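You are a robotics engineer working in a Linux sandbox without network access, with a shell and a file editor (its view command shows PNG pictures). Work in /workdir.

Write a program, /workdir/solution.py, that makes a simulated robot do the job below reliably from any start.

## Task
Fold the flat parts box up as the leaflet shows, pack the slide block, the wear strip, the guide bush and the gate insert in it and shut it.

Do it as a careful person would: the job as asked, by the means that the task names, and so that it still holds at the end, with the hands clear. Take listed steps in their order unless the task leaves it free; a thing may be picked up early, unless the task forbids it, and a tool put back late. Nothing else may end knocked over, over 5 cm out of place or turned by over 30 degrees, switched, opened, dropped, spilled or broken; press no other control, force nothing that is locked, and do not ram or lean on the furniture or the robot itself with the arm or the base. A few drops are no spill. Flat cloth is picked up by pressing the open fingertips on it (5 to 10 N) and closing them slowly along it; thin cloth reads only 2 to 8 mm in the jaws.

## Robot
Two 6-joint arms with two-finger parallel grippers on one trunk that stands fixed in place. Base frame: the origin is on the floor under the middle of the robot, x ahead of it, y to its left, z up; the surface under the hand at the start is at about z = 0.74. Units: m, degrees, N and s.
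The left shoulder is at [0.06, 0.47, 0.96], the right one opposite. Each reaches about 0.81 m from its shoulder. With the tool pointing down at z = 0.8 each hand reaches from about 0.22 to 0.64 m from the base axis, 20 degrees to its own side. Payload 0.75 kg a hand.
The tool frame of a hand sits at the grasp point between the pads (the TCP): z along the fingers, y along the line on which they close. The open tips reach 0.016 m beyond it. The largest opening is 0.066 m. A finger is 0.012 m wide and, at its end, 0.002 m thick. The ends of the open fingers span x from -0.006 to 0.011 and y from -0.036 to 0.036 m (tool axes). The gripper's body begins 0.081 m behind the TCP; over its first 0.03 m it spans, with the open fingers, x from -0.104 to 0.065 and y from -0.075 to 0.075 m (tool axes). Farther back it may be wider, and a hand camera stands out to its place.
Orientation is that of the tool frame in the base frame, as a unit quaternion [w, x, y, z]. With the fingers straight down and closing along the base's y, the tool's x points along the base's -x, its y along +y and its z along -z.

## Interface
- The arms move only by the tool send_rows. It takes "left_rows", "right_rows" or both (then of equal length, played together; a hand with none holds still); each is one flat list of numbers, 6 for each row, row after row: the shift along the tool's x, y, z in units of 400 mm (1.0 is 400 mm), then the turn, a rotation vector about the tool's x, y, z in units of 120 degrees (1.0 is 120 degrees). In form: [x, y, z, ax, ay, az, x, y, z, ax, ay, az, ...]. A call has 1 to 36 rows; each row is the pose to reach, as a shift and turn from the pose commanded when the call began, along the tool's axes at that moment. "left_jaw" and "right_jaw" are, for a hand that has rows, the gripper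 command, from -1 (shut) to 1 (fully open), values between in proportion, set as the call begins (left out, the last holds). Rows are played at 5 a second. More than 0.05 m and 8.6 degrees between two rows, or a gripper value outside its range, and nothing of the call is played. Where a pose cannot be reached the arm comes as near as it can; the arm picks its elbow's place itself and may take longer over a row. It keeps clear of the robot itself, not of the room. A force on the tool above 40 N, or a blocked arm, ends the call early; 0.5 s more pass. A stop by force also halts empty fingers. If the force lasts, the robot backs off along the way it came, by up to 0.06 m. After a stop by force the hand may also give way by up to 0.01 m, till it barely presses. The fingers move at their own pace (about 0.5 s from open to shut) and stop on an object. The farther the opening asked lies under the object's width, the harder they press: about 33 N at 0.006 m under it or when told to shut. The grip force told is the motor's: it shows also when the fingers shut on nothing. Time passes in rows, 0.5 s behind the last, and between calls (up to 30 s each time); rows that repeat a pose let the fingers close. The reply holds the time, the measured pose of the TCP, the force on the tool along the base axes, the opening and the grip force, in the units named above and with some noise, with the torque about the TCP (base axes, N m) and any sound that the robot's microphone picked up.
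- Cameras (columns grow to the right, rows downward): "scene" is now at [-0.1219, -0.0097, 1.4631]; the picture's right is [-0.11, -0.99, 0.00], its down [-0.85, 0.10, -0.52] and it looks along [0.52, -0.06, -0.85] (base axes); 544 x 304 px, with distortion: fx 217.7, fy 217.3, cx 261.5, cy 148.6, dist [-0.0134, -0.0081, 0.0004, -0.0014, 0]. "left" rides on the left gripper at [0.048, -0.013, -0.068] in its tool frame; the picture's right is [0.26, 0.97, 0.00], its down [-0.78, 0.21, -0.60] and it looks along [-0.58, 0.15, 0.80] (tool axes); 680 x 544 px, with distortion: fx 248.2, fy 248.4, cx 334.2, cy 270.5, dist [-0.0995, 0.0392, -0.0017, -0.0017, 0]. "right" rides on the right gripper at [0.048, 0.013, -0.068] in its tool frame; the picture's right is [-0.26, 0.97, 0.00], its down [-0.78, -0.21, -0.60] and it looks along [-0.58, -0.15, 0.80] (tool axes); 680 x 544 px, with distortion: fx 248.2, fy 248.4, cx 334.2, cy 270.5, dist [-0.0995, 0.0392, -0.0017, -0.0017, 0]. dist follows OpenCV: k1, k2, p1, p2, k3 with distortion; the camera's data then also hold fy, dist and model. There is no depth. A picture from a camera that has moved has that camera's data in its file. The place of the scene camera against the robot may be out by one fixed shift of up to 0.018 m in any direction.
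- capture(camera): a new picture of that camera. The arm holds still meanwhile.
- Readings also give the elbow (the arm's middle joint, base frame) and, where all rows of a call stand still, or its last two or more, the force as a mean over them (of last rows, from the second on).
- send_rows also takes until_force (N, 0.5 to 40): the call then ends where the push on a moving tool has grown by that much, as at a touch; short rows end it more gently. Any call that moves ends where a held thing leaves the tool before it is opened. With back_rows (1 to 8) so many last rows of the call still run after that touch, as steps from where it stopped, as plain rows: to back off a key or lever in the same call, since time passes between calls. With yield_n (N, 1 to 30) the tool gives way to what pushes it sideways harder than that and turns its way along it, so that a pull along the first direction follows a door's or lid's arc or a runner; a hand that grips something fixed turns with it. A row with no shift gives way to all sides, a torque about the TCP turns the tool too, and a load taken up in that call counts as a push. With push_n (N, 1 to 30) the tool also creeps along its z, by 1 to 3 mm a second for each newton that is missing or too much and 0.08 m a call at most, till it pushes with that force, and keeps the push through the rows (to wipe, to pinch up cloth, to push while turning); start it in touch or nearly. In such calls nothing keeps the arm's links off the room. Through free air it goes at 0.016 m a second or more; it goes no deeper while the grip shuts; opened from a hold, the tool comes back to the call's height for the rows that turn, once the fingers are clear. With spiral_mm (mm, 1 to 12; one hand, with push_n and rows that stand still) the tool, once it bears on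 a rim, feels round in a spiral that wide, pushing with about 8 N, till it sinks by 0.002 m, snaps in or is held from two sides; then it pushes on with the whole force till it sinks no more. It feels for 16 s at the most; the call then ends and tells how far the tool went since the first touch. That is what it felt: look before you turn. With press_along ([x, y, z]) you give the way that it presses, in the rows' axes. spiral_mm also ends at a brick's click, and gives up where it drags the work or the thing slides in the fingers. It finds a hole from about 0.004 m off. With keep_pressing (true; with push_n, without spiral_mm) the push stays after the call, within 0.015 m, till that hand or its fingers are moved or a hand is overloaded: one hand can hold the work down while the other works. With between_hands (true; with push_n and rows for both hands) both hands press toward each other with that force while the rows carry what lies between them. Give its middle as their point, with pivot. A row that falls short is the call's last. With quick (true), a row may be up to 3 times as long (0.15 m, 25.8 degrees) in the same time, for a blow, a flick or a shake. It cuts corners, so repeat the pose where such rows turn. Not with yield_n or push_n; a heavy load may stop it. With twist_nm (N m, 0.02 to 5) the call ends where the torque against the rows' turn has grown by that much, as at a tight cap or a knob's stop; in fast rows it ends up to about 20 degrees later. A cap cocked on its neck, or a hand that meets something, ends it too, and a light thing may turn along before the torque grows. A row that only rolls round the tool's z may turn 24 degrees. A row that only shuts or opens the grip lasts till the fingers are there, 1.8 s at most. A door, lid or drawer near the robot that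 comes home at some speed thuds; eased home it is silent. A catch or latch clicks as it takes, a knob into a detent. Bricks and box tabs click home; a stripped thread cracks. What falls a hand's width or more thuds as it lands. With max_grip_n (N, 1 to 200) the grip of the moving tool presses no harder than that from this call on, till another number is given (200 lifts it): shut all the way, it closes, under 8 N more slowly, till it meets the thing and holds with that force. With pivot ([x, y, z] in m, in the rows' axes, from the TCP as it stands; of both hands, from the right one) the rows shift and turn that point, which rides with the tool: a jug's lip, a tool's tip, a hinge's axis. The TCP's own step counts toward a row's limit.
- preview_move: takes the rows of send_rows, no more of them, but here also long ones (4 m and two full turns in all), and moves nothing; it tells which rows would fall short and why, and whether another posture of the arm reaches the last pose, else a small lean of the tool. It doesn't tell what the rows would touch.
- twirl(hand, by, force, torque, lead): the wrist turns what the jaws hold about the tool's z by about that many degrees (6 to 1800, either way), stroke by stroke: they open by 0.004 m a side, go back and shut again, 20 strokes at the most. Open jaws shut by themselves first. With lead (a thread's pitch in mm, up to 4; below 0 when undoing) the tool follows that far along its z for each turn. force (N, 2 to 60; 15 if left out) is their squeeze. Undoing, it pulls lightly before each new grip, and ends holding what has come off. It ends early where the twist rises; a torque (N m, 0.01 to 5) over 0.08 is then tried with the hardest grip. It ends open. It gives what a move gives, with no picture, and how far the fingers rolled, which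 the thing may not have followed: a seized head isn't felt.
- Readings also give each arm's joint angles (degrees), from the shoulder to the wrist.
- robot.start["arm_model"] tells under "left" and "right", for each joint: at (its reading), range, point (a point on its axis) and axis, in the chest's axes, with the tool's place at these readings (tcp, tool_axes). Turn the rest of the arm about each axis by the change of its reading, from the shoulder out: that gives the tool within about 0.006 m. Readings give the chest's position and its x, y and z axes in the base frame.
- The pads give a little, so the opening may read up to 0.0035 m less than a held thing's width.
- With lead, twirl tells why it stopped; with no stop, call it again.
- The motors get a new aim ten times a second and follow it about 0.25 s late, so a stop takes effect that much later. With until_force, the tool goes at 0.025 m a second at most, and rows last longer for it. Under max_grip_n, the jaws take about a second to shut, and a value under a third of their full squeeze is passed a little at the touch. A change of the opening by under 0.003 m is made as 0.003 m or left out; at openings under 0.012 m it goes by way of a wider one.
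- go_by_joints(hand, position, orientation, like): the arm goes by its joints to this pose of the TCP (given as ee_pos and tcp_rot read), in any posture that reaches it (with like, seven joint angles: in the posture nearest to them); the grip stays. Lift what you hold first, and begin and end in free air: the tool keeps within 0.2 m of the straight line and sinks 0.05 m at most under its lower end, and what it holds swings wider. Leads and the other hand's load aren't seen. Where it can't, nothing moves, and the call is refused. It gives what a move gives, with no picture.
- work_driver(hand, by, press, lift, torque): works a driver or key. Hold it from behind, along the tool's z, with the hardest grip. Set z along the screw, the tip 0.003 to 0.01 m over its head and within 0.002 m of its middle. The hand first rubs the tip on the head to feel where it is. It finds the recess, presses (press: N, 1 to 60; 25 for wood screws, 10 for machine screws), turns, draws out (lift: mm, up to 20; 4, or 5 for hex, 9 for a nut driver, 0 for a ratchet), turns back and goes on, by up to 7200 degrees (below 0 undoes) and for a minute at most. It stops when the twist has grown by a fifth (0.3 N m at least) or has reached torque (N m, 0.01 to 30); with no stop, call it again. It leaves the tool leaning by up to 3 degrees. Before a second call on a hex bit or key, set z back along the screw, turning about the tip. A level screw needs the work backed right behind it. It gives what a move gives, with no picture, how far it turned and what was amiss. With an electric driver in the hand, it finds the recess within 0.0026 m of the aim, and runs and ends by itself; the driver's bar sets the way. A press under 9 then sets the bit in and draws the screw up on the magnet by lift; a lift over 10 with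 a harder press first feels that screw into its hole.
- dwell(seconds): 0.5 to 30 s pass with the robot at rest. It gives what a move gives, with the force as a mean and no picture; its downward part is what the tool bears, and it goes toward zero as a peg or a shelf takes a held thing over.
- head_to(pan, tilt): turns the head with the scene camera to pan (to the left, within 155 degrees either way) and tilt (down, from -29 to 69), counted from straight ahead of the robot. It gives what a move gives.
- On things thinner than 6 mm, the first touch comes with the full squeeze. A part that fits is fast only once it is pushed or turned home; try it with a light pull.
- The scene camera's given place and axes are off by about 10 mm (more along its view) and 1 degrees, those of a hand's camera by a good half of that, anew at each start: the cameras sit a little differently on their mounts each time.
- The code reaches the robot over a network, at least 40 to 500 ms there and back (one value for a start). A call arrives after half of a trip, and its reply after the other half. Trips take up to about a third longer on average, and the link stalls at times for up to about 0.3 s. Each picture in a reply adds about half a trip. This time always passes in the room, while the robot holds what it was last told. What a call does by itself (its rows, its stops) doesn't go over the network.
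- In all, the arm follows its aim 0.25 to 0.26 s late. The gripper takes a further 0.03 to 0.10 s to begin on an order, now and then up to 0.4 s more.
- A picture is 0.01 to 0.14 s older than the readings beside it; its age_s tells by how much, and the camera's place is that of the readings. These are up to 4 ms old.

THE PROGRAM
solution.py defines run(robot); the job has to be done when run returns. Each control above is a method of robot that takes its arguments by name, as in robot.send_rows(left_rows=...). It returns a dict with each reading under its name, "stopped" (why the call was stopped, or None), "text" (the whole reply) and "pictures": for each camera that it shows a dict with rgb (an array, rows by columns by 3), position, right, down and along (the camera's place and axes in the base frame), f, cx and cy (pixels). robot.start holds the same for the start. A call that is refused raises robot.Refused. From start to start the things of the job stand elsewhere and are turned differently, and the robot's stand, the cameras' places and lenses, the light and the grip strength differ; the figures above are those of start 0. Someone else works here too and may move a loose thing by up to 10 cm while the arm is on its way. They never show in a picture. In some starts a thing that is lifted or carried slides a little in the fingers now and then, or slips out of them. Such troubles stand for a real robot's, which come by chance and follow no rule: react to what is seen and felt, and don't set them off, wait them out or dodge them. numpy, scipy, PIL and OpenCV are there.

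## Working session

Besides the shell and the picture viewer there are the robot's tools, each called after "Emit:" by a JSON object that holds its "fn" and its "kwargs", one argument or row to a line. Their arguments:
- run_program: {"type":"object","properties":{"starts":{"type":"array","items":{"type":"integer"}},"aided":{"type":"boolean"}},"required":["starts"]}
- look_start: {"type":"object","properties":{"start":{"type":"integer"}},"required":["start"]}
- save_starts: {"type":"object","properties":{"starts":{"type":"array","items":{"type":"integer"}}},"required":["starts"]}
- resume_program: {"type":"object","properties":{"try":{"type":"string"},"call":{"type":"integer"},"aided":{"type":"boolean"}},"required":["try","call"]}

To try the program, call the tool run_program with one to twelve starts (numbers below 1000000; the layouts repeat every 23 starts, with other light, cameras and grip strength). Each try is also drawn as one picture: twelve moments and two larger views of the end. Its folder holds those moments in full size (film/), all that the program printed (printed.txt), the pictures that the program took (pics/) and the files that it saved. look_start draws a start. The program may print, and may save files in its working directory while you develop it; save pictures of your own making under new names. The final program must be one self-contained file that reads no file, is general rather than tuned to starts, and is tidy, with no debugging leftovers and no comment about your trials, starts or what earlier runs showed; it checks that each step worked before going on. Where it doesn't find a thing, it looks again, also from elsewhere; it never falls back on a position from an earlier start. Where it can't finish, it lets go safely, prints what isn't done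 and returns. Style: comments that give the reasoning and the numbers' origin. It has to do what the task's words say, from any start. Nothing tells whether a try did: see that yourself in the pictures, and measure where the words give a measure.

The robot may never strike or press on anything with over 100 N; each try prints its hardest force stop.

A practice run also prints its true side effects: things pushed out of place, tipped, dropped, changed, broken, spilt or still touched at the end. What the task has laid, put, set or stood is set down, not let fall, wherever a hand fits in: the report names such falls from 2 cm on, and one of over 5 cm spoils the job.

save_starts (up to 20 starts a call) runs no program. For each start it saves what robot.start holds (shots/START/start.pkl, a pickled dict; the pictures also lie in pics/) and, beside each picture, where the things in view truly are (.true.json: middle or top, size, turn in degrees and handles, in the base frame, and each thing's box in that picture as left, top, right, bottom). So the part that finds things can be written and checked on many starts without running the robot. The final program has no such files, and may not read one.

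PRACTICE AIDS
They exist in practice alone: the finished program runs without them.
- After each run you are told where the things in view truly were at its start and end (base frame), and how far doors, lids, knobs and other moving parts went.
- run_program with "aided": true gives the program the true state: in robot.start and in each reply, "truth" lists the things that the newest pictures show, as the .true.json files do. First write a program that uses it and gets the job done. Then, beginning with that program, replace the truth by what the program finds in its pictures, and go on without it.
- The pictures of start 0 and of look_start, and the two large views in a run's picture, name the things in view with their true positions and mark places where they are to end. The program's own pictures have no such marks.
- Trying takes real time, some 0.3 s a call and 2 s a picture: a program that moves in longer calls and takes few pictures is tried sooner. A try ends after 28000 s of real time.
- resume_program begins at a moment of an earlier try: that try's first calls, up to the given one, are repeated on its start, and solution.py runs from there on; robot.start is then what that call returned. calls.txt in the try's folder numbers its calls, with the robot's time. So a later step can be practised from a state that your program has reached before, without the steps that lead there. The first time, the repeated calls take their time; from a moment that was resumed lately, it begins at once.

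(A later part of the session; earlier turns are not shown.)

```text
truly, at the start (base frame, m): flat parts box middle [0.327, -0.175, 0.741], turned -97.0 degrees; slide block middle [0.417, 0.053, 0.761], turned -180.0 degrees; flat parts box inside top [0.328, -0.176, 0.743], turned -97.0 degrees; wear strip middle [0.325, 0.14, 0.76], turned -180.0 degrees; guide bush middle [0.325, 0.053, 0.761], turned -180.0 degrees; gate insert middle [0.417, 0.14, 0.76], turned -180.0 degrees; grey kit board middle [0.372, 0.105, 0.746], turned -180.0 degrees; flat parts box back wall middle [0.422, -0.187, 0.741], turned to -0.0 degrees (shut 90.0, open 0.0); flat parts box right side middle [0.313, -0.291, 0.741], turned to 0.0 degrees (shut 90.0, open 0.0); flat parts box right back ear middle [0.408, -0.302, 0.741], turned to 0.0 degrees (shut 90.0, open 0.0); flat parts box front wall middle [0.231, -0.164, 0.741], turned to -0.0 degrees (shut 90.0, open 0.0); flat parts box left side middle [0.34, -0.06, 0.741], turned to 0.0 degrees (shut 90.0, open 0.0); flat parts box lid middle [0.512, -0.198, 0.741], turned to 0.0 degrees (shut 90.0, open 0.0); flat parts box left back ear middle [0.435, -0.072, 0.741], turned to 0.0 degrees (shut 90.0, open 0.0); flat parts box wall top middle [0.203, -0.161, 0.741], turned to -0.0 degrees (shut 90.0, open 0.0); flat parts box right front ear middle [0.216, -0.279, 0.741], turned to -0.0 degrees (shut 90.0, open 0.0)
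truly, at the end (base frame, m): flat parts box middle [0.329, -0.117, 0.741], turned -156.0 degrees; slide block middle [0.372, -0.126, 0.752], turned 115.0 degrees; flat parts box inside top [0.33, -0.118, 0.743], turned -156.0 degrees; wear strip middle [0.307, -0.156, 0.751], turned 114.0 degrees; guide bush middle [0.353, -0.082, 0.752], turned -155.0 degrees; gate insert middle [0.288, -0.111, 0.751], turned -154.0 degrees; flat parts box lid flap middle [0.364, -0.194, 0.922], turned to 57.2 degrees (shut 90.0, open 0.0); flat parts box right lid wing middle [0.284, -0.23, 0.847], turned to 88.1 degrees (shut 90.0, open 0.0); flat parts box lid middle [0.371, -0.211, 0.845], turned to 42.8 degrees (shut 90.0, open 0.0); flat parts box right back ear middle [0.299, -0.206, 0.766], turned to 87.5 degrees (shut 90.0, open 0.0); flat parts box left lid wing middle [0.442, -0.159, 0.847], turned to 92.6 degrees (shut 90.0, open 0.0); flat parts box back wall middle [0.365, -0.197, 0.76], turned to 48.2 degrees (shut 90.0, open 0.0); grey kit board middle [0.372, 0.105, 0.746], turned 180.0 degrees; flat parts box right side middle [0.246, -0.154, 0.766], turned to 90.7 degrees (shut 90.0, open 0.0); flat parts box left back ear middle [0.415, -0.154, 0.765], turned to 87.8 degrees (shut 90.0, open 0.0); blue t-shirt middle [0.544, -0.671, 0.786], its own corners (two of the hem, then the upper outer ends) [[0.586, -0.573, 0.742], [0.568, -0.605, 0.741], [0.504, -0.574, 0.771], [0.518, -0.575, 0.744]], the middle of its top edge [0.522, -0.73, 0.819], 12% lying open
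truly, parts that move: flat parts box back wall turns from 90 (shut) to 0 (open) degrees: -0 at the start, -1.5 to 90.5 on the way, 48.2 at the end; flat parts box right side turns from 90 (shut) to 0 (open) degrees: 0 at the start, 0 to 148.4 on the way, 90.7 at the end; flat parts box right back ear turns from 90 (shut) to 0 (open) degrees: 0 at the start, -25.4 to 156.6 on the way, 87.5 at the end; flat parts box front wall turns from 90 (shut) to 0 (open) degrees: -0 at the start, -1 to 90.7 on the way, 89.5 at the end; flat parts box left side turns from 90 (shut) to 0 (open) degrees: 0 at the start, 0 to 147.9 on the way, 91 at the end; flat parts box lid turns from 90 (shut) to 0 (open) degrees: 0 at the start, -0.5 to 76.9 on the way, 42.8 at the end; flat parts box left back ear turns from 90 (shut) to 0 (open) degrees: 0 at the start, -24.1 to 159.8 on the way, 87.8 at the end; flat parts box wall top turns from 90 (shut) to 0 (open) degrees: -0 at the start, -0 to 80.6 on the way, 79.7 at the end
mishap: stopped in row 3 (right hand): the force on the tool passed its limit at 40 N (the readings are from after the stop); the commanded pose is now the measured one
mishap: stopped in row 3 (right hand): the force on the tool passed its limit at 40 N (the readings are from after the stop); the commanded pose is now the measured one
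mishap: stopped in row 3 (right hand): the force on the tool passed its limit at 48 N (the readings are from after the stop); the commanded pose is now the measured one
mishap: the lid has come down on a wall
mishap: the lid has come down on a wall
mishap: the lid has come down on a wall
Stopped: the lid does not stay shut. Not done: shut the lid.

start 9: the program ran to its end; ended at 1416 s after 942 calls; force stops 2, the hardest at 40 N; side effects: none; picture: runs/075_start9/film.png
truly, at the start (base frame, m): flat parts box middle [0.322, -0.237, 0.741], turned -104.0 degrees; slide block middle [0.408, 0.134, 0.761], turned 5.0 degrees; flat parts box inside top [0.324, -0.237, 0.743], turned -104.0 degrees; wear strip middle [0.507, 0.056, 0.76], turned 5.0 degrees; guide bush middle [0.499, 0.143, 0.761], turned 5.0 degrees; gate insert middle [0.416, 0.047, 0.76], turned 5.0 degrees; flat parts box back wall middle [0.415, -0.261, 0.741], turned to -0.0 degrees (shut 90.0, open 0.0); flat parts box left side middle [0.351, -0.124, 0.741], turned to 0.0 degrees (shut 90.0, open 0.0); flat parts box left back ear middle [0.444, -0.148, 0.741], turned to 0.0 degrees (shut 90.0, open 0.0); flat parts box front wall middle [0.229, -0.213, 0.741], turned to -0.0 degrees (shut 90.0, open 0.0); flat parts box right side middle [0.293, -0.349, 0.741], turned to 0.0 degrees (shut 90.0, open 0.0); flat parts box right back ear middle [0.386, -0.373, 0.741], turned to 0.0 degrees (shut 90.0, open 0.0); flat parts box wall top middle [0.202, -0.206, 0.741], turned to -0.0 degrees (shut 90.0, open 0.0); flat parts box left front ear middle [0.257, -0.1, 0.741], turned to -0.0 degrees (shut 90.0, open 0.0); flat parts box lid middle [0.504, -0.283,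 0.741], turned to -0.0 degrees (shut 90.0, open 0.0); flat parts box inner wall middle [0.175, -0.199, 0.741], turned to -0.0 degrees (shut 90.0, open 0.0)
truly, at the end (base frame, m): flat parts box middle [0.303, -0.104, 0.741], turned -154.0 degrees; slide block middle [0.347, -0.11, 0.752], turned 113.0 degrees; flat parts box inside top [0.304, -0.105, 0.743], turned -154.0 degrees; wear strip middle [0.282, -0.141, 0.751], turned -65.0 degrees; guide bush middle [0.322, -0.065, 0.752], turned 61.0 degrees; gate insert middle [0.26, -0.097, 0.751], turned 23.0 degrees; flat parts box lid flap middle [0.363, -0.228, 0.906], turned to 54.3 degrees (shut 90.0, open 0.0); flat parts box right lid wing middle [0.276, -0.246, 0.834], turned to 95.0 degrees (shut 90.0, open 0.0); flat parts box lid middle [0.361, -0.224, 0.826], turned to 50.1 degrees (shut 90.0, open 0.0); flat parts box left lid wing middle [0.431, -0.171, 0.834], turned to 92.0 degrees (shut 90.0, open 0.0); flat parts box right back ear middle [0.276, -0.196, 0.767], turned to 84.0 degrees (shut 90.0, open 0.0); flat parts box back wall middle [0.344, -0.188, 0.752], turned to 24.7 degrees (shut 90.0, open 0.0); flat parts box right side middle [0.22, -0.143, 0.766], turned to 88.7 degrees (shut 90.0, open 0.0); flat parts box left back ear middle [0.392, -0.139, 0.767], turned to 85.0 degrees (shut 90.0, open 0.0); grey kit board middle [0.457, 0.088, 0.746], turned 6.0 degrees
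truly, parts that move: flat parts box back wall turns from 90 (shut) to 0 (open) degrees: -0 at the start, -1.5 to 90.5 on the way, 24.7 at the end; flat parts box left side turns from 90 (shut) to 0 (open) degrees: 0 at the start, 0 to 146.6 on the way, 88.6 at the end; flat parts box left back ear turns from 90 (shut) to 0 (open) degrees: 0 at the start, -21 to 158.9 on the way, 85 at the end; flat parts box front wall turns from 90 (shut) to 0 (open) degrees: -0 at the start, -1.2 to 90.6 on the way, 89.5 at the end; flat parts box right side turns from 90 (shut) to 0 (open) degrees: 0 at the start, 0 to 147.5 on the way, 88.7 at the end; flat parts box right back ear turns from 90 (shut) to 0 (open) degrees: 0 at the start, -23.3 to 157.4 on the way, 84 at the end; flat parts box wall top turns from 90 (shut) to 0 (open) degrees: -0 at the start, -0 to 79.6 on the way, 78.3 at the end; flat parts box left front ear turns from 90 (shut) to 0 (open) degrees: -0 at the start, -20.9 to 158.3 on the way, 89.8 at the end
pressing again: stopped in row 4 (right hand): the force on the tool passed its limit at 40 N (the readings are from after the stop); the commanded pose is now the measured one
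mishap: stopped in row 6 (right hand): the force on the tool passed its limit at 40 N (the readings are from after the stop); the commanded pose is now the measured one
mishap: the lid has come down on a wall
Stopped: the box cannot be made out. Not done: shut the lid.

start 19: the program ran to its end; ended at 1313 s after 834 calls; force stops 1, the hardest at 40 N; side effects: wear strip was let fall 4 cm into its place; picture: runs/075_start19/film.png
truly, at the start (base frame, m): flat parts box middle [0.294, -0.247, 0.741], turned -63.0 degrees; slide block middle [0.456, 0.166, 0.761], turned -58.0 degrees; flat parts box inside top [0.296, -0.246, 0.743], turned -63.0 degrees; wear strip middle [0.43, 0.042, 0.76], turned -58.0 degrees; guide bush middle [0.504, 0.088, 0.761], turned -58.0 degrees; gate insert middle [0.382, 0.12, 0.76], turned -58.0 degrees; flat parts box back wall middle [0.38, -0.204, 0.741], turned to -0.0 degrees (shut 90.0, open 0.0); flat parts box left back ear middle [0.328, -0.101, 0.741], turned to 0.0 degrees (shut 90.0, open 0.0); flat parts box lid middle [0.462, -0.164, 0.741], turned to -0.0 degrees (shut 90.0, open 0.0); flat parts box right back ear middle [0.431, -0.308, 0.741], turned to 0.0 degrees (shut 90.0, open 0.0); flat parts box left side middle [0.242, -0.143, 0.741], turned to 0.0 degrees (shut 90.0, open 0.0); flat parts box right side middle [0.346, -0.351, 0.741], turned to 0.0 degrees (shut 90.0, open 0.0); flat parts box left lid wing middle [0.417, -0.068, 0.741], turned to 0.0 degrees (shut 90.0, open 0.0); flat parts box right lid wing middle [0.511, -0.257, 0.741], turned to 0.0 degrees (shut 90.0, open 0.0); flat parts box front wall middle [0.208, -0.29, 0.741], turned to -0.0 degrees (shut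 90.0, open 0.0); grey kit board middle [0.435, 0.1, 0.746], turned -58.0 degrees
truly, at the end (base frame, m): flat parts box middle [0.322, -0.128, 0.741], turned -155.0 degrees; slide block middle [0.364, -0.135, 0.752], turned -64.0 degrees; flat parts box inside top [0.323, -0.129, 0.743], turned -155.0 degrees; wear strip middle [0.403, 0.011, 0.76], turned -62.0 degrees; guide bush middle [0.504, 0.088, 0.761], turned -58.0 degrees; gate insert middle [0.382, 0.12, 0.76], turned -58.0 degrees; flat parts box lid flap middle [0.415, -0.323, 0.871], turned to 56.9 degrees (shut 90.0, open 0.0); flat parts box right lid wing middle [0.31, -0.306, 0.827], turned to 90.4 degrees (shut 90.0, open 0.0); flat parts box lid middle [0.393, -0.276, 0.811], turned to 0.1 degrees (shut 90.0, open 0.0); flat parts box left lid wing middle [0.466, -0.232, 0.827], turned to 94.4 degrees (shut 90.0, open 0.0); flat parts box right back ear middle [0.294, -0.22, 0.767], turned to 84.2 degrees (shut 90.0, open 0.0); flat parts box back wall middle [0.361, -0.21, 0.756], turned to 36.7 degrees (shut 90.0, open 0.0); flat parts box right side middle [0.239, -0.167, 0.766], turned to 88.8 degrees (shut 90.0, open 0.0); flat parts box left back ear middle [0.41, -0.164, 0.766], turned to 86.7 degrees (shut 90.0, open 0.0); grey kit board middle [0.435, 0.1, 0.746], turned -58.0 degrees; flat parts box wall top middle [0.293, -0.066, 0.791], turned to 81.6 degrees (shut 90.0, open 0.0)
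truly, parts that move: flat parts box back wall turns from 90 (shut) to 0 (open) degrees: -0 at the start, -1.5 to 85.8 on the way, 36.7 at the end; flat parts box left back ear turns from 90 (shut) to 0 (open) degrees: 0 at the start, -22.4 to 160.1 on the way, 86.7 at the end; flat parts box lid turns from 90 (shut) to 0 (open) degrees: -0 at the start, -1 to 4.9 on the way, 0.1 at the end; flat parts box right back ear turns from 90 (shut) to 0 (open) degrees: 0 at the start, -23.4 to 155.5 on the way, 84.2 at the end; flat parts box left side turns from 90 (shut) to 0 (open) degrees: 0 at the start, 0 to 147.2 on the way, 90.7 at the end; flat parts box right side turns from 90 (shut) to 0 (open) degrees: 0 at the start, 0 to 148 on the way, 88.8 at the end; flat parts box left lid wing turns from 90 (shut) to 0 (open) degrees: 0 at the start, 0 to 170.8 on the way, 94.4 at the end; flat parts box right lid wing turns from 90 (shut) to 0 (open) degrees: 0 at the start, 0 to 162.8 on the way, 90.4 at the end
mishap: stopped in row 3 (right hand): the force on the tool passed its limit at 40 N (the readings are from after the stop); the commanded pose is now the measured one
mishap: stopped in row 6 (left hand): the held thing left the tool; the commanded pose is now the measured one
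Stopped: the box cannot be made out. Not done: pack the wear strip; pack the guide bush; pack the gate insert; shut the lid.

start 4: the program ran to its end; ended at 1533 s after 1046 calls; force stops 1, the hardest at 45 N; side effects: none; picture: runs/075_start4/film.png
truly, at the start (base frame, m): flat parts box middle [0.297, -0.092, 0.741], turned -109.0 degrees; slide block middle [0.428, 0.096, 0.761], turned 103.0 degrees; flat parts box inside top [0.299, -0.092, 0.743], turned -109.0 degrees; wear strip middle [0.492, 0.205, 0.76], turned 103.0 degrees; guide bush middle [0.407, 0.185, 0.761], turned 103.0 degrees; gate insert middle [0.513, 0.116, 0.76], turned 103.0 degrees; grey kit board middle [0.469, 0.152, 0.746], turned 103.0 degrees; flat parts box left side middle [0.334, 0.018, 0.741], turned to 0.0 degrees (shut 90.0, open 0.0); flat parts box left front ear middle [0.242, 0.05, 0.741], turned to -0.0 degrees (shut 90.0, open 0.0); flat parts box left back ear middle [0.425, -0.012, 0.741], turned to 0.0 degrees (shut 90.0, open 0.0); flat parts box front wall middle [0.206, -0.061, 0.741], turned to -0.0 degrees (shut 90.0, open 0.0); flat parts box right side middle [0.26, -0.202, 0.741], turned to 0.0 degrees (shut 90.0, open 0.0); flat parts box wall top middle [0.179, -0.052, 0.741], turned to -0.0 degrees (shut 90.0, open 0.0); flat parts box back wall middle [0.388, -0.122, 0.741], turned to -0.0 degrees (shut 90.0, open 0.0); flat parts box right front ear middle [0.167, -0.17, 0.741], turned to -0.0 degrees (shut 90.0, open 0.0); flat parts box inner wall middle [0.153, -0.043, 0.741], turned to -0.0 degrees (shut 90.0, open 0.0)
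truly, at the end (base frame, m): flat parts box middle [0.311, -0.202, 0.741], turned -161.0 degrees; slide block middle [0.362, -0.209, 0.752], turned 113.0 degrees; flat parts box inside top [0.312, -0.204, 0.743], turned -161.0 degrees; wear strip middle [0.293, -0.238, 0.751], turned 106.0 degrees; guide bush middle [0.341, -0.166, 0.752], turned -176.0 degrees; gate insert middle [0.275, -0.189, 0.751], turned 111.0 degrees; flat parts box right back ear middle [0.274, -0.288, 0.766], turned to 89.4 degrees (shut 90.0, open 0.0); flat parts box back wall middle [0.335, -0.271, 0.766], turned to 87.6 degrees (shut 90.0, open 0.0); flat parts box lid middle [0.314, -0.209, 0.788], turned to 94.6 degrees (shut 90.0, open 0.0); flat parts box left back ear middle [0.394, -0.246, 0.766], turned to 89.4 degrees (shut 90.0, open 0.0); flat parts box right lid wing middle [0.231, -0.236, 0.769], turned to 91.9 degrees (shut 90.0, open 0.0); flat parts box right side middle [0.225, -0.233, 0.766], turned to 89.7 degrees (shut 90.0, open 0.0); flat parts box left lid wing middle [0.394, -0.178, 0.769], turned to 91.7 degrees (shut 90.0, open 0.0); flat parts box wall top middle [0.288, -0.138, 0.791], turned to 78.2 degrees (shut 90.0, open 0.0); flat parts box left side middle [0.398, -0.172, 0.766], turned to 89.7 degrees (shut 90.0, open 0.0); grey kit board middle [0.469, 0.151, 0.746], turned 103.0 degrees
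truly, parts that move: flat parts box left side turns from 90 (shut) to 0 (open) degrees: 0 at the start, 0 to 146.6 on the way, 89.7 at the end; flat parts box left front ear turns from 90 (shut) to 0 (open) degrees: -0 at the start, -20.9 to 158.9 on the way, 89.6 at the end; flat parts box left back ear turns from 90 (shut) to 0 (open) degrees: 0 at the start, -21 to 162.5 on the way, 89.4 at the end; flat parts box front wall turns from 90 (shut) to 0 (open) degrees: -0 at the start, -0.7 to 90.7 on the way, 89.6 at the end; flat parts box right side turns from 90 (shut) to 0 (open) degrees: 0 at the start, 0 to 148.4 on the way, 89.7 at the end; flat parts box wall top turns from 90 (shut) to 0 (open) degrees: -0 at the start, -0 to 81.6 on the way, 78.2 at the end; flat parts box back wall turns from 90 (shut) to 0 (open) degrees: -0 at the start, -1.1 to 90.5 on the way, 87.6 at the end; flat parts box right front ear turns from 90 (shut) to 0 (open) degrees: -0 at the start, -25.3 to 158.4 on the way, 89.6 at the end
mishap: stopped in row 3 (right hand): the force on the tool passed its limit at 45 N (the readings are from after the stop); the commanded pose is now the measured one
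mishap: stopped in row 3 (right hand): the held thing left the tool; the commanded pose is now the measured one
mishap: refused: it found no way there; nothing moved

start 7: the program ran to its end; ended at 1218 s after 787 calls; force stops 0; side effects: none; picture: runs/075_start7/film.png
truly, at the start (base frame, m): flat parts box middle [0.357, -0.249, 0.741], turned 162.0 degrees; slide block middle [0.431, 0.041, 0.761], turned 107.0 degrees; flat parts box inside top [0.357, -0.25, 0.743], turned 162.0 degrees; wear strip middle [0.486, 0.154, 0.76], turned 107.0 degrees; guide bush middle [0.403, 0.128, 0.761], turned 107.0 degrees; gate insert middle [0.514, 0.066, 0.76], turned 107.0 degrees; flat parts box front wall middle [0.388, -0.158, 0.741], turned to -0.0 degrees (shut 90.0, open 0.0); flat parts box wall top middle [0.397, -0.131, 0.741], turned to -0.0 degrees (shut 90.0, open 0.0); flat parts box inner wall middle [0.405, -0.105, 0.741], turned to -0.0 degrees (shut 90.0, open 0.0); flat parts box right front ear middle [0.278, -0.12, 0.741], turned to -0.0 degrees (shut 90.0, open 0.0); flat parts box left front ear middle [0.498, -0.193, 0.741], turned to -0.0 degrees (shut 90.0, open 0.0); flat parts box right side middle [0.247, -0.212, 0.741], turned to 0.0 degrees (shut 90.0, open 0.0); flat parts box left side middle [0.467, -0.286, 0.741], turned to 0.0 degrees (shut 90.0, open 0.0); flat parts box back wall middle [0.327, -0.34, 0.741], turned to -0.0 degrees (shut 90.0, open 0.0); flat parts box right back ear middle [0.217, -0.303, 0.741], turned to 0.0 degrees (shut 90.0, open 0.0); grey kit board middle [0.467, 0.099, 0.746], turned 107.0 degrees
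truly, at the end (base frame, m): flat parts box middle [0.335, -0.117, 0.741], turned -156.0 degrees; slide block middle [0.431, 0.041, 0.761], turned 107.0 degrees; flat parts box inside top [0.335, -0.118, 0.743], turned -156.0 degrees; wear strip middle [0.486, 0.154, 0.76], turned 107.0 degrees; guide bush middle [0.403, 0.128, 0.761], turned 107.0 degrees; gate insert middle [0.514, 0.066, 0.76], turned 107.0 degrees; flat parts box lid flap middle [0.428, -0.324, 0.857], turned to 56.7 degrees (shut 90.0, open 0.0); flat parts box right lid wing middle [0.322, -0.301, 0.819], turned to 90.0 degrees (shut 90.0, open 0.0); flat parts box lid middle [0.404, -0.272, 0.802], turned to -0.3 degrees (shut 90.0, open 0.0); flat parts box left lid wing middle [0.481, -0.23, 0.819], turned to 90.3 degrees (shut 90.0, open 0.0); flat parts box right back ear middle [0.305, -0.208, 0.767], turned to 84.7 degrees (shut 90.0, open 0.0); flat parts box back wall middle [0.373, -0.201, 0.754], turned to 31.7 degrees (shut 90.0, open 0.0); flat parts box right side middle [0.251, -0.154, 0.766], turned to 88.7 degrees (shut 90.0, open 0.0); flat parts box left back ear middle [0.421, -0.154, 0.766], turned to 86.4 degrees (shut 90.0, open 0.0); grey kit board middle [0.467, 0.099, 0.746], turned 107.0 degrees; flat parts box wall top middle [0.307, -0.054, 0.791], turned to 79.5 degrees (shut 90.0, open 0.0)
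truly, parts that move: flat parts box front wall turns from 90 (shut) to 0 (open) degrees: -0 at the start, -1.3 to 90.7 on the way, 89.5 at the end; flat parts box wall top turns from 90 (shut) to 0 (open) degrees: -0 at the start, -0 to 81.6 on the way, 79.5 at the end; flat parts box inner wall turns from 90 (shut) to 0 (open) degrees: -0 at the start, -0.2 to 138.3 on the way, 99.5 at the end; flat parts box right front ear turns from 90 (shut) to 0 (open) degrees: -0 at the start, -27.6 to 155.9 on the way, 89.6 at the end; flat parts box left front ear turns from 90 (shut) to 0 (open) degrees: -0 at the start, -22.1 to 159.2 on the way, 89.6 at the end; flat parts box right side turns from 90 (shut) to 0 (open) degrees: 0 at the start, 0 to 149.2 on the way, 88.7 at the end; flat parts box left side turns from 90 (shut) to 0 (open) degrees: 0 at the start, 0 to 147.1 on the way, 90.7 at the end; flat parts box back wall turns from 90 (shut) to 0 (open) degrees: -0 at the start, -1.3 to 83.3 on the way, 31.7 at the end
mishap: out of reach
mishap: out of reach
Stopped: the back wall does not come up. Not done: raise the back wall; pack the slide block; pack the wear strip; pack the guide bush; pack the gate insert; shut the lid.

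start 15: the program ran to its end; ended at 1635 s after 963 calls; force stops 1, the hardest at 44 N; side effects: none; picture: runs/075_start15/film.png
truly, at the start (base frame, m): flat parts box middle [0.423, -0.075, 0.741], turned -166.0 degrees; slide block middle [0.492, 0.29, 0.761], turned -84.0 degrees; flat parts box inside top [0.423, -0.076, 0.743], turned -166.0 degrees; wear strip middle [0.415, 0.19, 0.76], turned -84.0 degrees; guide bush middle [0.502, 0.199, 0.761], turned -84.0 degrees; gate insert middle [0.405, 0.281, 0.76], turned -84.0 degrees; grey kit board middle [0.445, 0.24, 0.746], turned -84.0 degrees; flat parts box right front ear middle [0.287, -0.008, 0.741], turned to -0.0 degrees (shut 90.0, open 0.0); flat parts box right side middle [0.31, -0.102, 0.741], turned to 0.0 degrees (shut 90.0, open 0.0); flat parts box front wall middle [0.4, 0.019, 0.741], turned to -0.0 degrees (shut 90.0, open 0.0); flat parts box right back ear middle [0.333, -0.195, 0.741], turned to 0.0 degrees (shut 90.0, open 0.0); flat parts box wall top middle [0.393, 0.046, 0.741], turned to -0.0 degrees (shut 90.0, open 0.0); flat parts box inner wall middle [0.387, 0.072, 0.741], turned to -0.0 degrees (shut 90.0, open 0.0); flat parts box back wall middle [0.445, -0.168, 0.741], turned to -0.0 degrees (shut 90.0, open 0.0); flat parts box right lid wing middle [0.365, -0.285, 0.741], turned to 0.0 degrees (shut 90.0, open 0.0); flat parts box left front ear middle [0.512, 0.047, 0.741], turned to -0.0 degrees (shut 90.0, open 0.0)
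truly, at the end (base frame, m): flat parts box middle [0.333, -0.101, 0.741], turned -155.0 degrees; slide block middle [0.376, -0.111, 0.752], turned -64.0 degrees; flat parts box inside top [0.334, -0.103, 0.743], turned -155.0 degrees; wear strip middle [0.313, -0.138, 0.751], turned -65.0 degrees; guide bush middle [0.357, -0.067, 0.752], turned 1.0 degrees; gate insert middle [0.291, -0.094, 0.751], turned 28.0 degrees; flat parts box lid flap middle [0.424, -0.296, 0.872], turned to 57.6 degrees (shut 90.0, open 0.0); flat parts box right lid wing middle [0.322, -0.278, 0.828], turned to 96.4 degrees (shut 90.0, open 0.0); flat parts box lid middle [0.402, -0.25, 0.811], turned to 0.1 degrees (shut 90.0, open 0.0); grey kit board middle [0.445, 0.24, 0.746], turned -84.0 degrees; flat parts box left lid wing middle [0.477, -0.205, 0.828], turned to 91.1 degrees (shut 90.0, open 0.0); flat parts box right back ear middle [0.304, -0.193, 0.766], turned to 84.6 degrees (shut 90.0, open 0.0); blue t-shirt middle [0.543, -0.572, 0.785], its own corners (two of the hem, then the upper outer ends) [[0.586, -0.473, 0.742], [0.567, -0.505, 0.741], [0.501, -0.473, 0.77], [0.518, -0.475, 0.744]], the middle of its top edge [0.52, -0.635, 0.814], 13% lying open; flat parts box back wall middle [0.372, -0.184, 0.756], turned to 37.2 degrees (shut 90.0, open 0.0); flat parts box right side middle [0.25, -0.14, 0.766], turned to 89.1 degrees (shut 90.0, open 0.0); flat parts box left back ear middle [0.421, -0.138, 0.766], turned to 86.2 degrees (shut 90.0, open 0.0)
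truly, parts that move: flat parts box right front ear turns from 90 (shut) to 0 (open) degrees: -0 at the start, -24.2 to 153.7 on the way, 89.6 at the end; flat parts box right side turns from 90 (shut) to 0 (open) degrees: 0 at the start, -0.1 to 148.2 on the way, 89.1 at the end; flat parts box front wall turns from 90 (shut) to 0 (open) degrees: -0 at the start, -0.6 to 90.7 on the way, 89.5 at the end; flat parts box right back ear turns from 90 (shut) to 0 (open) degrees: 0 at the start, -24.3 to 156.7 on the way, 84.6 at the end; flat parts box wall top turns from 90 (shut) to 0 (open) degrees: -0 at the start, -0 to 82 on the way, 80.2 at the end; flat parts box inner wall turns from 90 (shut) to 0 (open) degrees: -0 at the start, -0.4 to 139.9 on the way, 98.8 at the end; flat parts box back wall turns from 90 (shut) to 0 (open) degrees: -0 at the start, -1.4 to 85.2 on the way, 37.2 at the end; flat parts box right lid wing turns from 90 (shut) to 0 (open) degrees: 0 at the start, 0 to 169.4 on the way, 96.4 at the end
mishap: stopped in row 4 (right hand): the force on the tool passed its limit at 44 N (the readings are from after the stop); the commanded pose is now the measured one
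mishap: the gate insert is not in the jaws
Stopped: the box cannot be made out. Not done: shut the lid.

start 22: the program ran to its end; ended at 1325 s after 988 calls; force stops 0; side effects: none; picture: runs/075_start22/film.png
truly, at the start (base frame, m): flat parts box middle [0.38, -0.129, 0.741], turned -104.0 degrees; slide block middle [0.464, 0.238, 0.761], turned -55.0 degrees; flat parts box inside top [0.382, -0.129, 0.743], turned -104.0 degrees; wear strip middle [0.445, 0.112, 0.76], turned -55.0 degrees; guide bush middle [0.516, 0.162, 0.761], turned -55.0 degrees; gate insert middle [0.393, 0.188, 0.76], turned -55.0 degrees; flat parts box back wall middle [0.474, -0.152, 0.741], turned to -0.0 degrees (shut 90.0, open 0.0); flat parts box right side middle [0.353, -0.242, 0.741], turned to 0.0 degrees (shut 90.0, open 0.0); flat parts box front wall middle [0.287, -0.106, 0.741], turned to -0.0 degrees (shut 90.0, open 0.0); flat parts box left side middle [0.408, -0.016, 0.741], turned to 0.0 degrees (shut 90.0, open 0.0); grey kit board middle [0.447, 0.171, 0.746], turned -55.0 degrees; flat parts box right back ear middle [0.446, -0.264, 0.741], turned to 0.0 degrees (shut 90.0, open 0.0); flat parts box wall top middle [0.26, -0.099, 0.741], turned to -0.0 degrees (shut 90.0, open 0.0); flat parts box left back ear middle [0.501, -0.039, 0.741], turned to 0.0 degrees (shut 90.0, open 0.0); flat parts box right front ear middle [0.258, -0.219, 0.741], turned to -0.0 degrees (shut 90.0, open 0.0); flat parts box left front ear middle [0.313, 0.007, 0.741], turned to -0.0 degrees (shut 90.0, open 0.0)
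truly, at the end (base frame, m): flat parts box middle [0.336, -0.097, 0.741], turned -155.0 degrees; slide block middle [0.382, -0.111, 0.752], turned -67.0 degrees; flat parts box inside top [0.337, -0.099, 0.743], turned -155.0 degrees; wear strip middle [0.316, -0.137, 0.751], turned -65.0 degrees; guide bush middle [0.359, -0.063, 0.752], turned 30.0 degrees; gate insert middle [0.297, -0.095, 0.751], turned 24.0 degrees; flat parts box right back ear middle [0.307, -0.186, 0.766], turned to 89.6 degrees (shut 90.0, open 0.0); grey kit board middle [0.447, 0.171, 0.746], turned -55.0 degrees; flat parts box back wall middle [0.367, -0.163, 0.766], turned to 87.4 degrees (shut 90.0, open 0.0); flat parts box right lid wing middle [0.26, -0.137, 0.772], turned to 91.6 degrees (shut 90.0, open 0.0); blue t-shirt middle [0.543, -0.621, 0.786], its own corners (two of the hem, then the upper outer ends) [[0.586, -0.523, 0.742], [0.567, -0.555, 0.741], [0.503, -0.525, 0.771], [0.517, -0.525, 0.744]], the middle of its top edge [0.522, -0.68, 0.819], 12% lying open; flat parts box right side middle [0.253, -0.136, 0.766], turned to 89.3 degrees (shut 90.0, open 0.0); flat parts box lid middle [0.339, -0.104, 0.79], turned to 92.8 degrees (shut 90.0, open 0.0); flat parts box left back ear middle [0.423, -0.132, 0.766], turned to 89.6 degrees (shut 90.0, open 0.0); flat parts box wall top middle [0.308, -0.035, 0.791], turned to 80.0 degrees (shut 90.0, open 0.0)
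truly, parts that move: flat parts box back wall turns from 90 (shut) to 0 (open) degrees: -0 at the start, -1.5 to 90.5 on the way, 87.4 at the end; flat parts box right side turns from 90 (shut) to 0 (open) degrees: 0 at the start, -0.1 to 147.7 on the way, 89.3 at the end; flat parts box front wall turns from 90 (shut) to 0 (open) degrees: -0 at the start, -1.4 to 90.7 on the way, 89.5 at the end; flat parts box left side turns from 90 (shut) to 0 (open) degrees: 0 at the start, 0 to 145.8 on the way, 89.3 at the end; flat parts box right back ear turns from 90 (shut) to 0 (open) degrees: 0 at the start, -23 to 158.2 on the way, 89.6 at the end; flat parts box wall top turns from 90 (shut) to 0 (open) degrees: -0 at the start, -0 to 81.7 on the way, 80 at the end; flat parts box left back ear turns from 90 (shut) to 0 (open) degrees: 0 at the start, -19.2 to 157.5 on the way, 89.6 at the end; flat parts box right front ear turns from 90 (shut) to 0 (open) degrees: -0 at the start, -22.9 to 156.7 on the way, 89.6 at the end
mishap: out of reach
```

```bash
cd /workdir; grep -h "^END" runs/075_*/log.txt | cut -c1-40; dev/show.py 75:10,7,17,1,19 12 17 | cut -c1-170
```

```text
END FAILED t=1548 real 2983 [326 -96 741
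END FAILED t=1202 real 2261 [326 -98 742
END FAILED t=1634 real 3244 [333 -101 74
END FAILED t=1328 real 2479 [329 -100 74
END FAILED t=1313 real 2364 [322 -128 74
END DONE t=1547 real 3149 [329 -98 741 y
END DONE t=1325 real 2664 [336 -97 741 y
END DONE t=1533 real 3362 [311 -202 741 
END DONE t=1552 real 2834 [311 -134 741 
END FAILED t=1520 real 2950 [329 -117 74
END FAILED t=1217 real 2213 [335 -117 74
END FAILED t=1415 real 2599 [303 -104 74
== 075_start1
STEP 12 raise the back wall call 792 t=1278 real 2485
 slide to [330 -100 y-155] R
 seen 795 fit 0.84 err 1 -0 -0 | [334 -151 y-161]
 grip 1.8 [-0.3 0.3 0.9] seen 808 fit 0.82 err 1 0 -0 | [328.9 -101.8 y-155.0]
 lift
 grip 1.8 [0.1 -0.2 2.3] [326 -99 742 y-155 t0] BW=38 LID=7 [-1.7 6.3 5.7] gap 113
 [326 -98 741 y-155 t0] BW=84 RBE=89 LBE=89 LID=5 LW=89 [-3 5 0] gap 44
 [326 -98 741 y-155 t0] BW=45 RBE=85 LBE=86 LID=2 [-1 1 2. ] gap 109
 seen 834 fit 0.73 doubt 1 err 1 -0 0 | [328 -100 y-155] BW=34
 lift
 grip 1.8 [-1.2 1. -0.7] [326 -97 741 y-155 t0] BW=44 [-1.2 1.8 -0.6] gap 111
 [326 -97 741 y-155 t0] BW=83 RBE=89 LBE=89 LID=6 [-2 4 -2] gap 44
 [326 -97 741 y-155 t0] BW=44 RBE=85 LBE=86 LID=2 [-1 1 -0] gap 107
 seen 859 fit 0.74 doubt 1 err 0 -0 0 | [328 -99 y-155] BW=36
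STEP 13 pack the slide block call 859 t=1390 real 2680
 parts 863 insert 0.79 [-144 -298 10] e3 z-10 | block 0.78 [-202 -228 10] e6 z-11 | bush 0.75 [-129 -169 21] e4 z0
 parts 866 insert 0.80 [-145 -295 20] e4 z0 | block 0.80 [-200 -228 21] e4 z0 | bush 0.79 [-129 -169 21] e4 z0
 parts 869 bush 0.86 [-128 -170 21] e3 z0 | block 0.86 [-199 -228 21] e3 z0 | insert 0.79 [-144 -295 20] e3 z0
 ease 8 room 8 w 32 lean 22
 width 31 [0 -0. 0]
 carried 31 [-0. -0 4]
 down 31 [-1 2. -6] [-7 12 7]
 parts 884 block 0.81 [-35 23 12] e1 z-0
STEP 14 pack the wear strip call 884 t=1438 real 2766
 parts 887 insert 0.81 [-144 -298 10] e3 z-10 | bush 0.76 [-128 -170 21] e3 z0
 parts 890 strip 0.87 [-74 -236 9] e4 z-11 | insert 0.80 [-144 -295 20] e3 z0 | bush 0.78 [-132 -164 10] e10 z-11
 parts 893 strip 0.86 [-74 -237 20] e3 z0 | insert 0.79 [-144 -295 20] e3 z0 | bush 0.76 [-128 -170 21] e3 z0
 parts 896 strip 0.89 [-73 -238 20] e2 z0 | bush 0.85 [-128 -170 21] e3 z0
 ease 8 room 9 w 28 lean 22
 width 0 [1 -0 0]
 MISHAP the wear strip is not in the jaws
 seen 911 fit 0.38 err -20 -8 0 WRONG | [328 -99 y-155]
 seen 914 fit 0.38 err -19 -8 0 WRONG | [328 -99 y-155]
 search 0.42
 seen 925 fit 0.08 err 27 27 -19 WRONG | [328 -99 y-155]
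 search 0.42
 seen 936 fit 0.20 doubt 5 err 16 1 -8 FW+18 WT+8 BW-6 FLAP+22 RS-15 RFE-5 RW+3 LS-22 LFE-19 LBE+13 WRONG | [328 -99 y-155]
GAVE UP pack the wear strip the box cannot be made out
END FAILED t=1548 real 2983 [326 -96 741 y-155 t0] RS=89 BW=36 RBE=85 LBE=86 FLAP=57 RW=89 LW=90
== 075_start10
STEP 12 raise the back wall call 855 t=1110 real 2117
 slide to [330 -100 y-155] R
 seen 858 fit 0.90 err 0 -1 0 | [333 -150 y-160]
 grip 2.0 [1.5 2.2 2.2] seen 871 fit 0.86 err 2 -1 1 | [327.7 -99.4 y-156.0]
 lift
 STOP left hand out of reach, approached as far as the arm can: row 6 (row 6: the arm would meet the robot's body; short by 0.016 m and 1 degrees) / 1, the hardest at 40 
 MISHAP out of reach
 seen 886 fit 0.91 doubt 2 err 0 -2 1 | [327 -99 y-156]
 lift
 STOP left hand out of reach, approached as far as the arm can: row 6 (row 6: the arm would meet the robot's body; short by 0.016 m and 1 degrees) / 1, the hardest at 40 
 MISHAP out of reach
 seen 901 fit 0.91 doubt 2 err 0 -2 1 | [327 -99 y-156]
 lift
 STOP left hand out of reach, approached as far as the arm can: row 6 (row 6: the arm would meet the robot's body; short by 0.017 m and 1 degrees) / 1, the hardest at 40 
 MISHAP out of reach
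 seen 916 fit 0.92 doubt 2 err 0 -2 1 | [327 -99 y-156]
GAVE UP raise the back wall the back wall does not come up
END FAILED t=1202 real 2261 [326 -98 742 y-156 t0] RS=89 RBE=82 LBE=83 FLAP=56 RW=85 LW=93
== 075_start17
STEP 12 raise the back wall call 720 t=1002 real 1923
 slide to [330 -100 y-155] R
 seen 723 fit 0.86 err 1 -3 0 | [332 -127 y-161]
 grip 1.8 [-0.1 0.9 1.4] seen 738 fit 0.85 err -0 -1 1 | [329.6 -97.9 y-156.0]
 lift
 grip 1.8 [-0.1 -0.3 0.7] [330 -102 742 y-156 t0] LID=7 [-1. 4.3 3.4] gap 108
 [330 -100 742 y-155 t0] BW=82 RBE=89 LBE=89 LW=92 [-3 3 -0] gap 39
 [330 -101 741 y-155 t0] RBE=85 LBE=85 LW=94 [-0 -0 0] gap 104
 seen 764 fit 0.81 doubt 1 err -0 -3 0 | [329 -95 y-155] BW=31
 lift
 grip 1.8 [1.1 -0.5 1.5] [330 -101 742 y-156 t0] BW=46 [1.3 -0.2 0.7] gap 107
 [330 -100 741 y-155 t0] BW=84 RBE=89 LBE=89 LID=4 LW=92 [-1 3 1] gap 39
 [330 -100 741 y-155 t0] RBE=85 LBE=85 LID=2 [0 -0 2] gap 104
 seen 790 fit 0.77 doubt 1 err 1 -2 0 | [328 -95 y-155] BW=35
STEP 13 pack the slide block call 790 t=1099 real 2101
 parts 794 block 0.84 [-321 -147 21] e1 z0 | strip 0.84 [-252 -254 20] e3 z0 | bush 0.78 [-233 -170 21] e1 z0
 parts 797 block 0.83 [-321 -147 21] e1 z0 | strip 0.78 [-253 -253 20] e3 z0 | bush 0.78 [-231 -170 21] e3 z0 | insert 0.76 [-342 -231 20] e2 z0
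 parts 800 block 0.84 [-321 -147 21] e1 z0 | insert 0.80 [-342 -231 20] e2 z0
 ease 8 room 8 w 32 lean 22
 width 31 [0. -0 1]
 carried 31 [0. -0 0]
 down 31 [-1 0 -0] [-4 5 3]
 parts 816 block 0.84 [-36 23 12] e2 z-0
STEP 14 pack the wear strip call 816 t=1140 real 2168
 parts 819 strip 0.87 [-253 -254 20] e2 z0 | bush 0.78 [-232 -169 21] e2 z0 | insert 0.77 [-342 -231 20] e2 z0
 parts 822 strip 0.87 [-253 -254 20] e2 z0 | bush 0.81 [-232 -169 21] e2 z0 | insert 0.76 [-343 -231 20] e1 z0
 parts 825 strip 0.87 [-255 -255 20] e1 z0 | bush 0.85 [-232 -170 21] e2 z0
 ease 8 room 9 w 28 lean 22
 width 27 [-1. 0 0]
 carried 27 [-0 0 0]
 down 27 [-1 1 -3] [-5 9 4]
 parts 838 strip 0.86 [34 27 11] e1 z-0
STEP 15 pack the guide bush call 838 t=1177 real 2229
 parts 841 insert 0.77 [-342 -231 20] e3 z0 | bush 0.75 [-232 -170 21] e2 z0
 parts 844 bush 0.79 [-231 -170 21] e3 z0 | insert 0.77 [-342 -231 20] e3 z0
 parts 847 bush 0.77 [-233 -171 21] e1 z0
 ease 13 room 8 w 36 lean 12
 width 34 [-0 -0 0]
 carried 34 [-0 0 -2]
 down 34 [-0 -1 -0] [-5 10 4]
 parts 868 block 0.78 [-36 23 12] e2 z-0 | bush 0.75 [-36 -25 12] e2 z-0
STEP 16 pack the gate insert call 868 t=1218 real 2297
 parts 871 insert 0.78 [-347 -230 10] e3 z-10
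 parts 874 insert 0.79 [-342 -231 20] e2 z0
 parts 877 insert 0.83 [-343 -232 20] e2 z0
 ease 13 room 9 w 34 lean 12
 width 34 [0 0 1]
 carried 34 [0 -0. 2]
 down 34 [-0 0. -1] [-1 2 1]
 parts 901 strip 0.87 [35 26 11] e1 z-0 | insert 0.84 [35 -25 11] e1 z0 | bush 0.76 [-36 -24 12] e2 z-0
STEP 17 shut the lid call 901 t=1263 real 2365
 seen 908 fit 0.35 err -18 -9 0 WRONG | [328 -95 y-155]
 seen 911 fit 0.34 err -12 -7 0 WRONG | [328 -95 y-155]
 search 0.42
 seen 922 fit 0.20 err 89 -146 180 WRONG | [328 -95 y-155]
 search 0.43
 seen 933 fit 0.28 doubt 8 err 67 -190 -179 FW+21 WT-33 IW-28 BW-31 FLAP-7 RS-35 RFE+5 RBE-35 RW-27 LS-17 LFE+17 LBE-30 LW+19 WRONG | [328 -95 y-155]
GAVE UP shut the lid the box cannot be made out
END FAILED t=1328 real 2479 [329 -100 741 y-155 t0] RS=89 BW=35 WT=82 RBE=84 LBE=85 FLAP=53 RW=93 LW=93
== 075_start19
STEP 12 raise the back wall call 679 t=1055 real 1932
 slide to [330 -130 y-155] R
 seen 682 fit 0.88 err 1 -1 -1 | [336 -149 y-159]
 grip 1.8 [0.6 0.8 1.5] seen 695 fit 0.86 err 1 -0 -1 | [327.2 -130.9 y-154.0]
 lift
 grip 1.8 [-0.4 -0.6 -0.6] [323 -130 742 y-155 t0] LID=5 [-0.5 2.7 3. ] gap 105
 [323 -130 742 y-154 t0] BW=84 RBE=89 LBE=89 [-1 2 0] gap 37
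 [323 -130 741 y-154 t0] RBE=86 LBE=87 [0 -1 -0] gap 102
 seen 722 fit 0.86 doubt 1 err 2 -1 -1 | [326 -128 y-154] BW=33 RBE=84
 lift
 grip 1.8 [0.2 -0.4 1.9] [322 -129 741 y-155 t0] BW=46 RBE=86 [0.3 0.4 1.7] gap 105
 [322 -129 741 y-155 t0] BW=86 RBE=89 LBE=89 LID=3 [-1 3 1] gap 35
 [322 -129 741 y-155 t0] RBE=86 LBE=87 [0 -0 1] gap 101
 seen 748 fit 0.85 doubt 1 err 2 -0 -0 | [326 -128 y-155] BW=37 RBE=84
STEP 13 pack the slide block call 748 t=1162 real 2122
 parts 752 strip 0.86 [-170 -109 20] e2 z0 | insert 0.84 [-160 -198 10] e4 z-10 | block 0.83 [-246 -210 21] e3 z0
 parts 755 strip 0.86 [-170 -109 20] e2 z0 | insert 0.83 [-160 -200 20] e3 z0 | block 0.83 [-245 -209 21] e3 z0
 parts 758 bush 0.85 [-256 -117 21] e4 z0 | block 0.81 [-246 -210 21] e3 z0 | insert 0.75 [-159 -199 20] e3 z0
 ease 4 room 2 w 32 lean 28
 width 31 [1 0 -0]
 carried 31 [-0 -1 0]
 down 31 [-0 2 -4] [-4 10 2]
 parts 781 block 0.78 [-35 24 12] e1 z-0
STEP 14 pack the wear strip call 781 t=1218 real 2210
 parts 784 strip 0.85 [-170 -107 9] e4 z-11 | insert 0.78 [-159 -199 20] e3 z0 | block 0.76 [-34 25 10] e2 z-2 | bush 0.75 [-256 -117 21] e4 z0
 parts 787 strip 0.86 [-169 -108 20] e2 z0 | insert 0.80 [-159 -199 20] e3 z0 | bush 0.78 [-256 -117 21] e4 z0 | block 0.72 [-34 25 10] e2 z-2
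 parts 790 strip 0.89 [-169 -108 20] e2 z0 | bush 0.86 [-257 -117 21] e4 z0
 ease 4 room 1 w 28 lean 28
 width 27 [-1 2 -0]
 STOP 1, the hardest at 40 N / stopped in row 6 (left hand): the held thing left the tool; 
 MISHAP stopped in row 6 (left hand): the held thing left the tool; 
 seen 807 fit 0.37 err -16 -7 -0 WRONG | [326 -128 y-155]
 seen 810 fit 0.37 err -16 -7 -0 WRONG | [326 -128 y-155]
 search 0.42
 seen 821 fit 0.06 err -47 37 -5 WRONG | [326 -128 y-155]
 search 0.42
 seen 832 fit 0.20 doubt 8 err -50 15 -0 FW+28 WT-32 IW-28 BW-12 FLAP-5 RS+3 RFE+29 RBE+10 RW-5 LS-18 LFE+30 LW-38 WRONG | [326 -128 y-155]
GAVE UP pack the wear strip the box cannot be made out
END FAILED t=1313 real 2364 [322 -128 741 y-155 t0] RS=89 BW=37 WT=82 RBE=84 LBE=87 FLAP=57 RW=90 LW=94
== 075_start7
STEP 12 raise the back wall call 708 t=1092 real 2006
 slide to [330 -115 y-155] R
 seen 711 fit 0.89 err -0 -0 0 | [328 -149 y-159]
 grip 1.9 [0.1 -2. -0.3] seen 727 fit 0.90 err -0 -0 0 | [332.9 -118.7 y-155.0]
 lift
 grip 1.9 [0.2 -0.5 1.4] [334 -121 742 y-155 t0] LID=7 [-1.2 3.8 5.6] gap 110
 [334 -120 741 y-155 t0] BW=83 RBE=89 LBE=89 LID=5 [-2 4 0] gap 44
 [334 -120 741 y-155 t0] BW=46 RBE=85 LBE=87 [-0 -0 1] gap 106
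 seen 753 fit 0.88 doubt 1 err -1 -1 0 | [332 -117 y-155] BW=32
 lift
 STOP left hand out of reach, approached as far as the arm can: row 3 (row 3: the arm would meet the robot's body; short by 0.004 m and 1 degrees)
 MISHAP out of reach
 seen 769 fit 0.89 doubt 1 err -1 -0 1 | [332 -115 y-156]
 lift
 STOP left hand out of reach, approached as far as the arm can: row 3 (row 3: the arm would meet the robot's body; short by 0.009 m and 1 degrees)
 MISHAP out of reach
 seen 785 fit 0.89 doubt 1 err -1 -0 1 | [333 -114 y-156]
GAVE UP raise the back wall the back wall does not come up
END FAILED t=1217 real 2213 [335 -117 741 y-156 t0] RS=89 BW=32 RBE=85 LBE=86 RFE=90 FLAP=57 RW=90 LW=90
```

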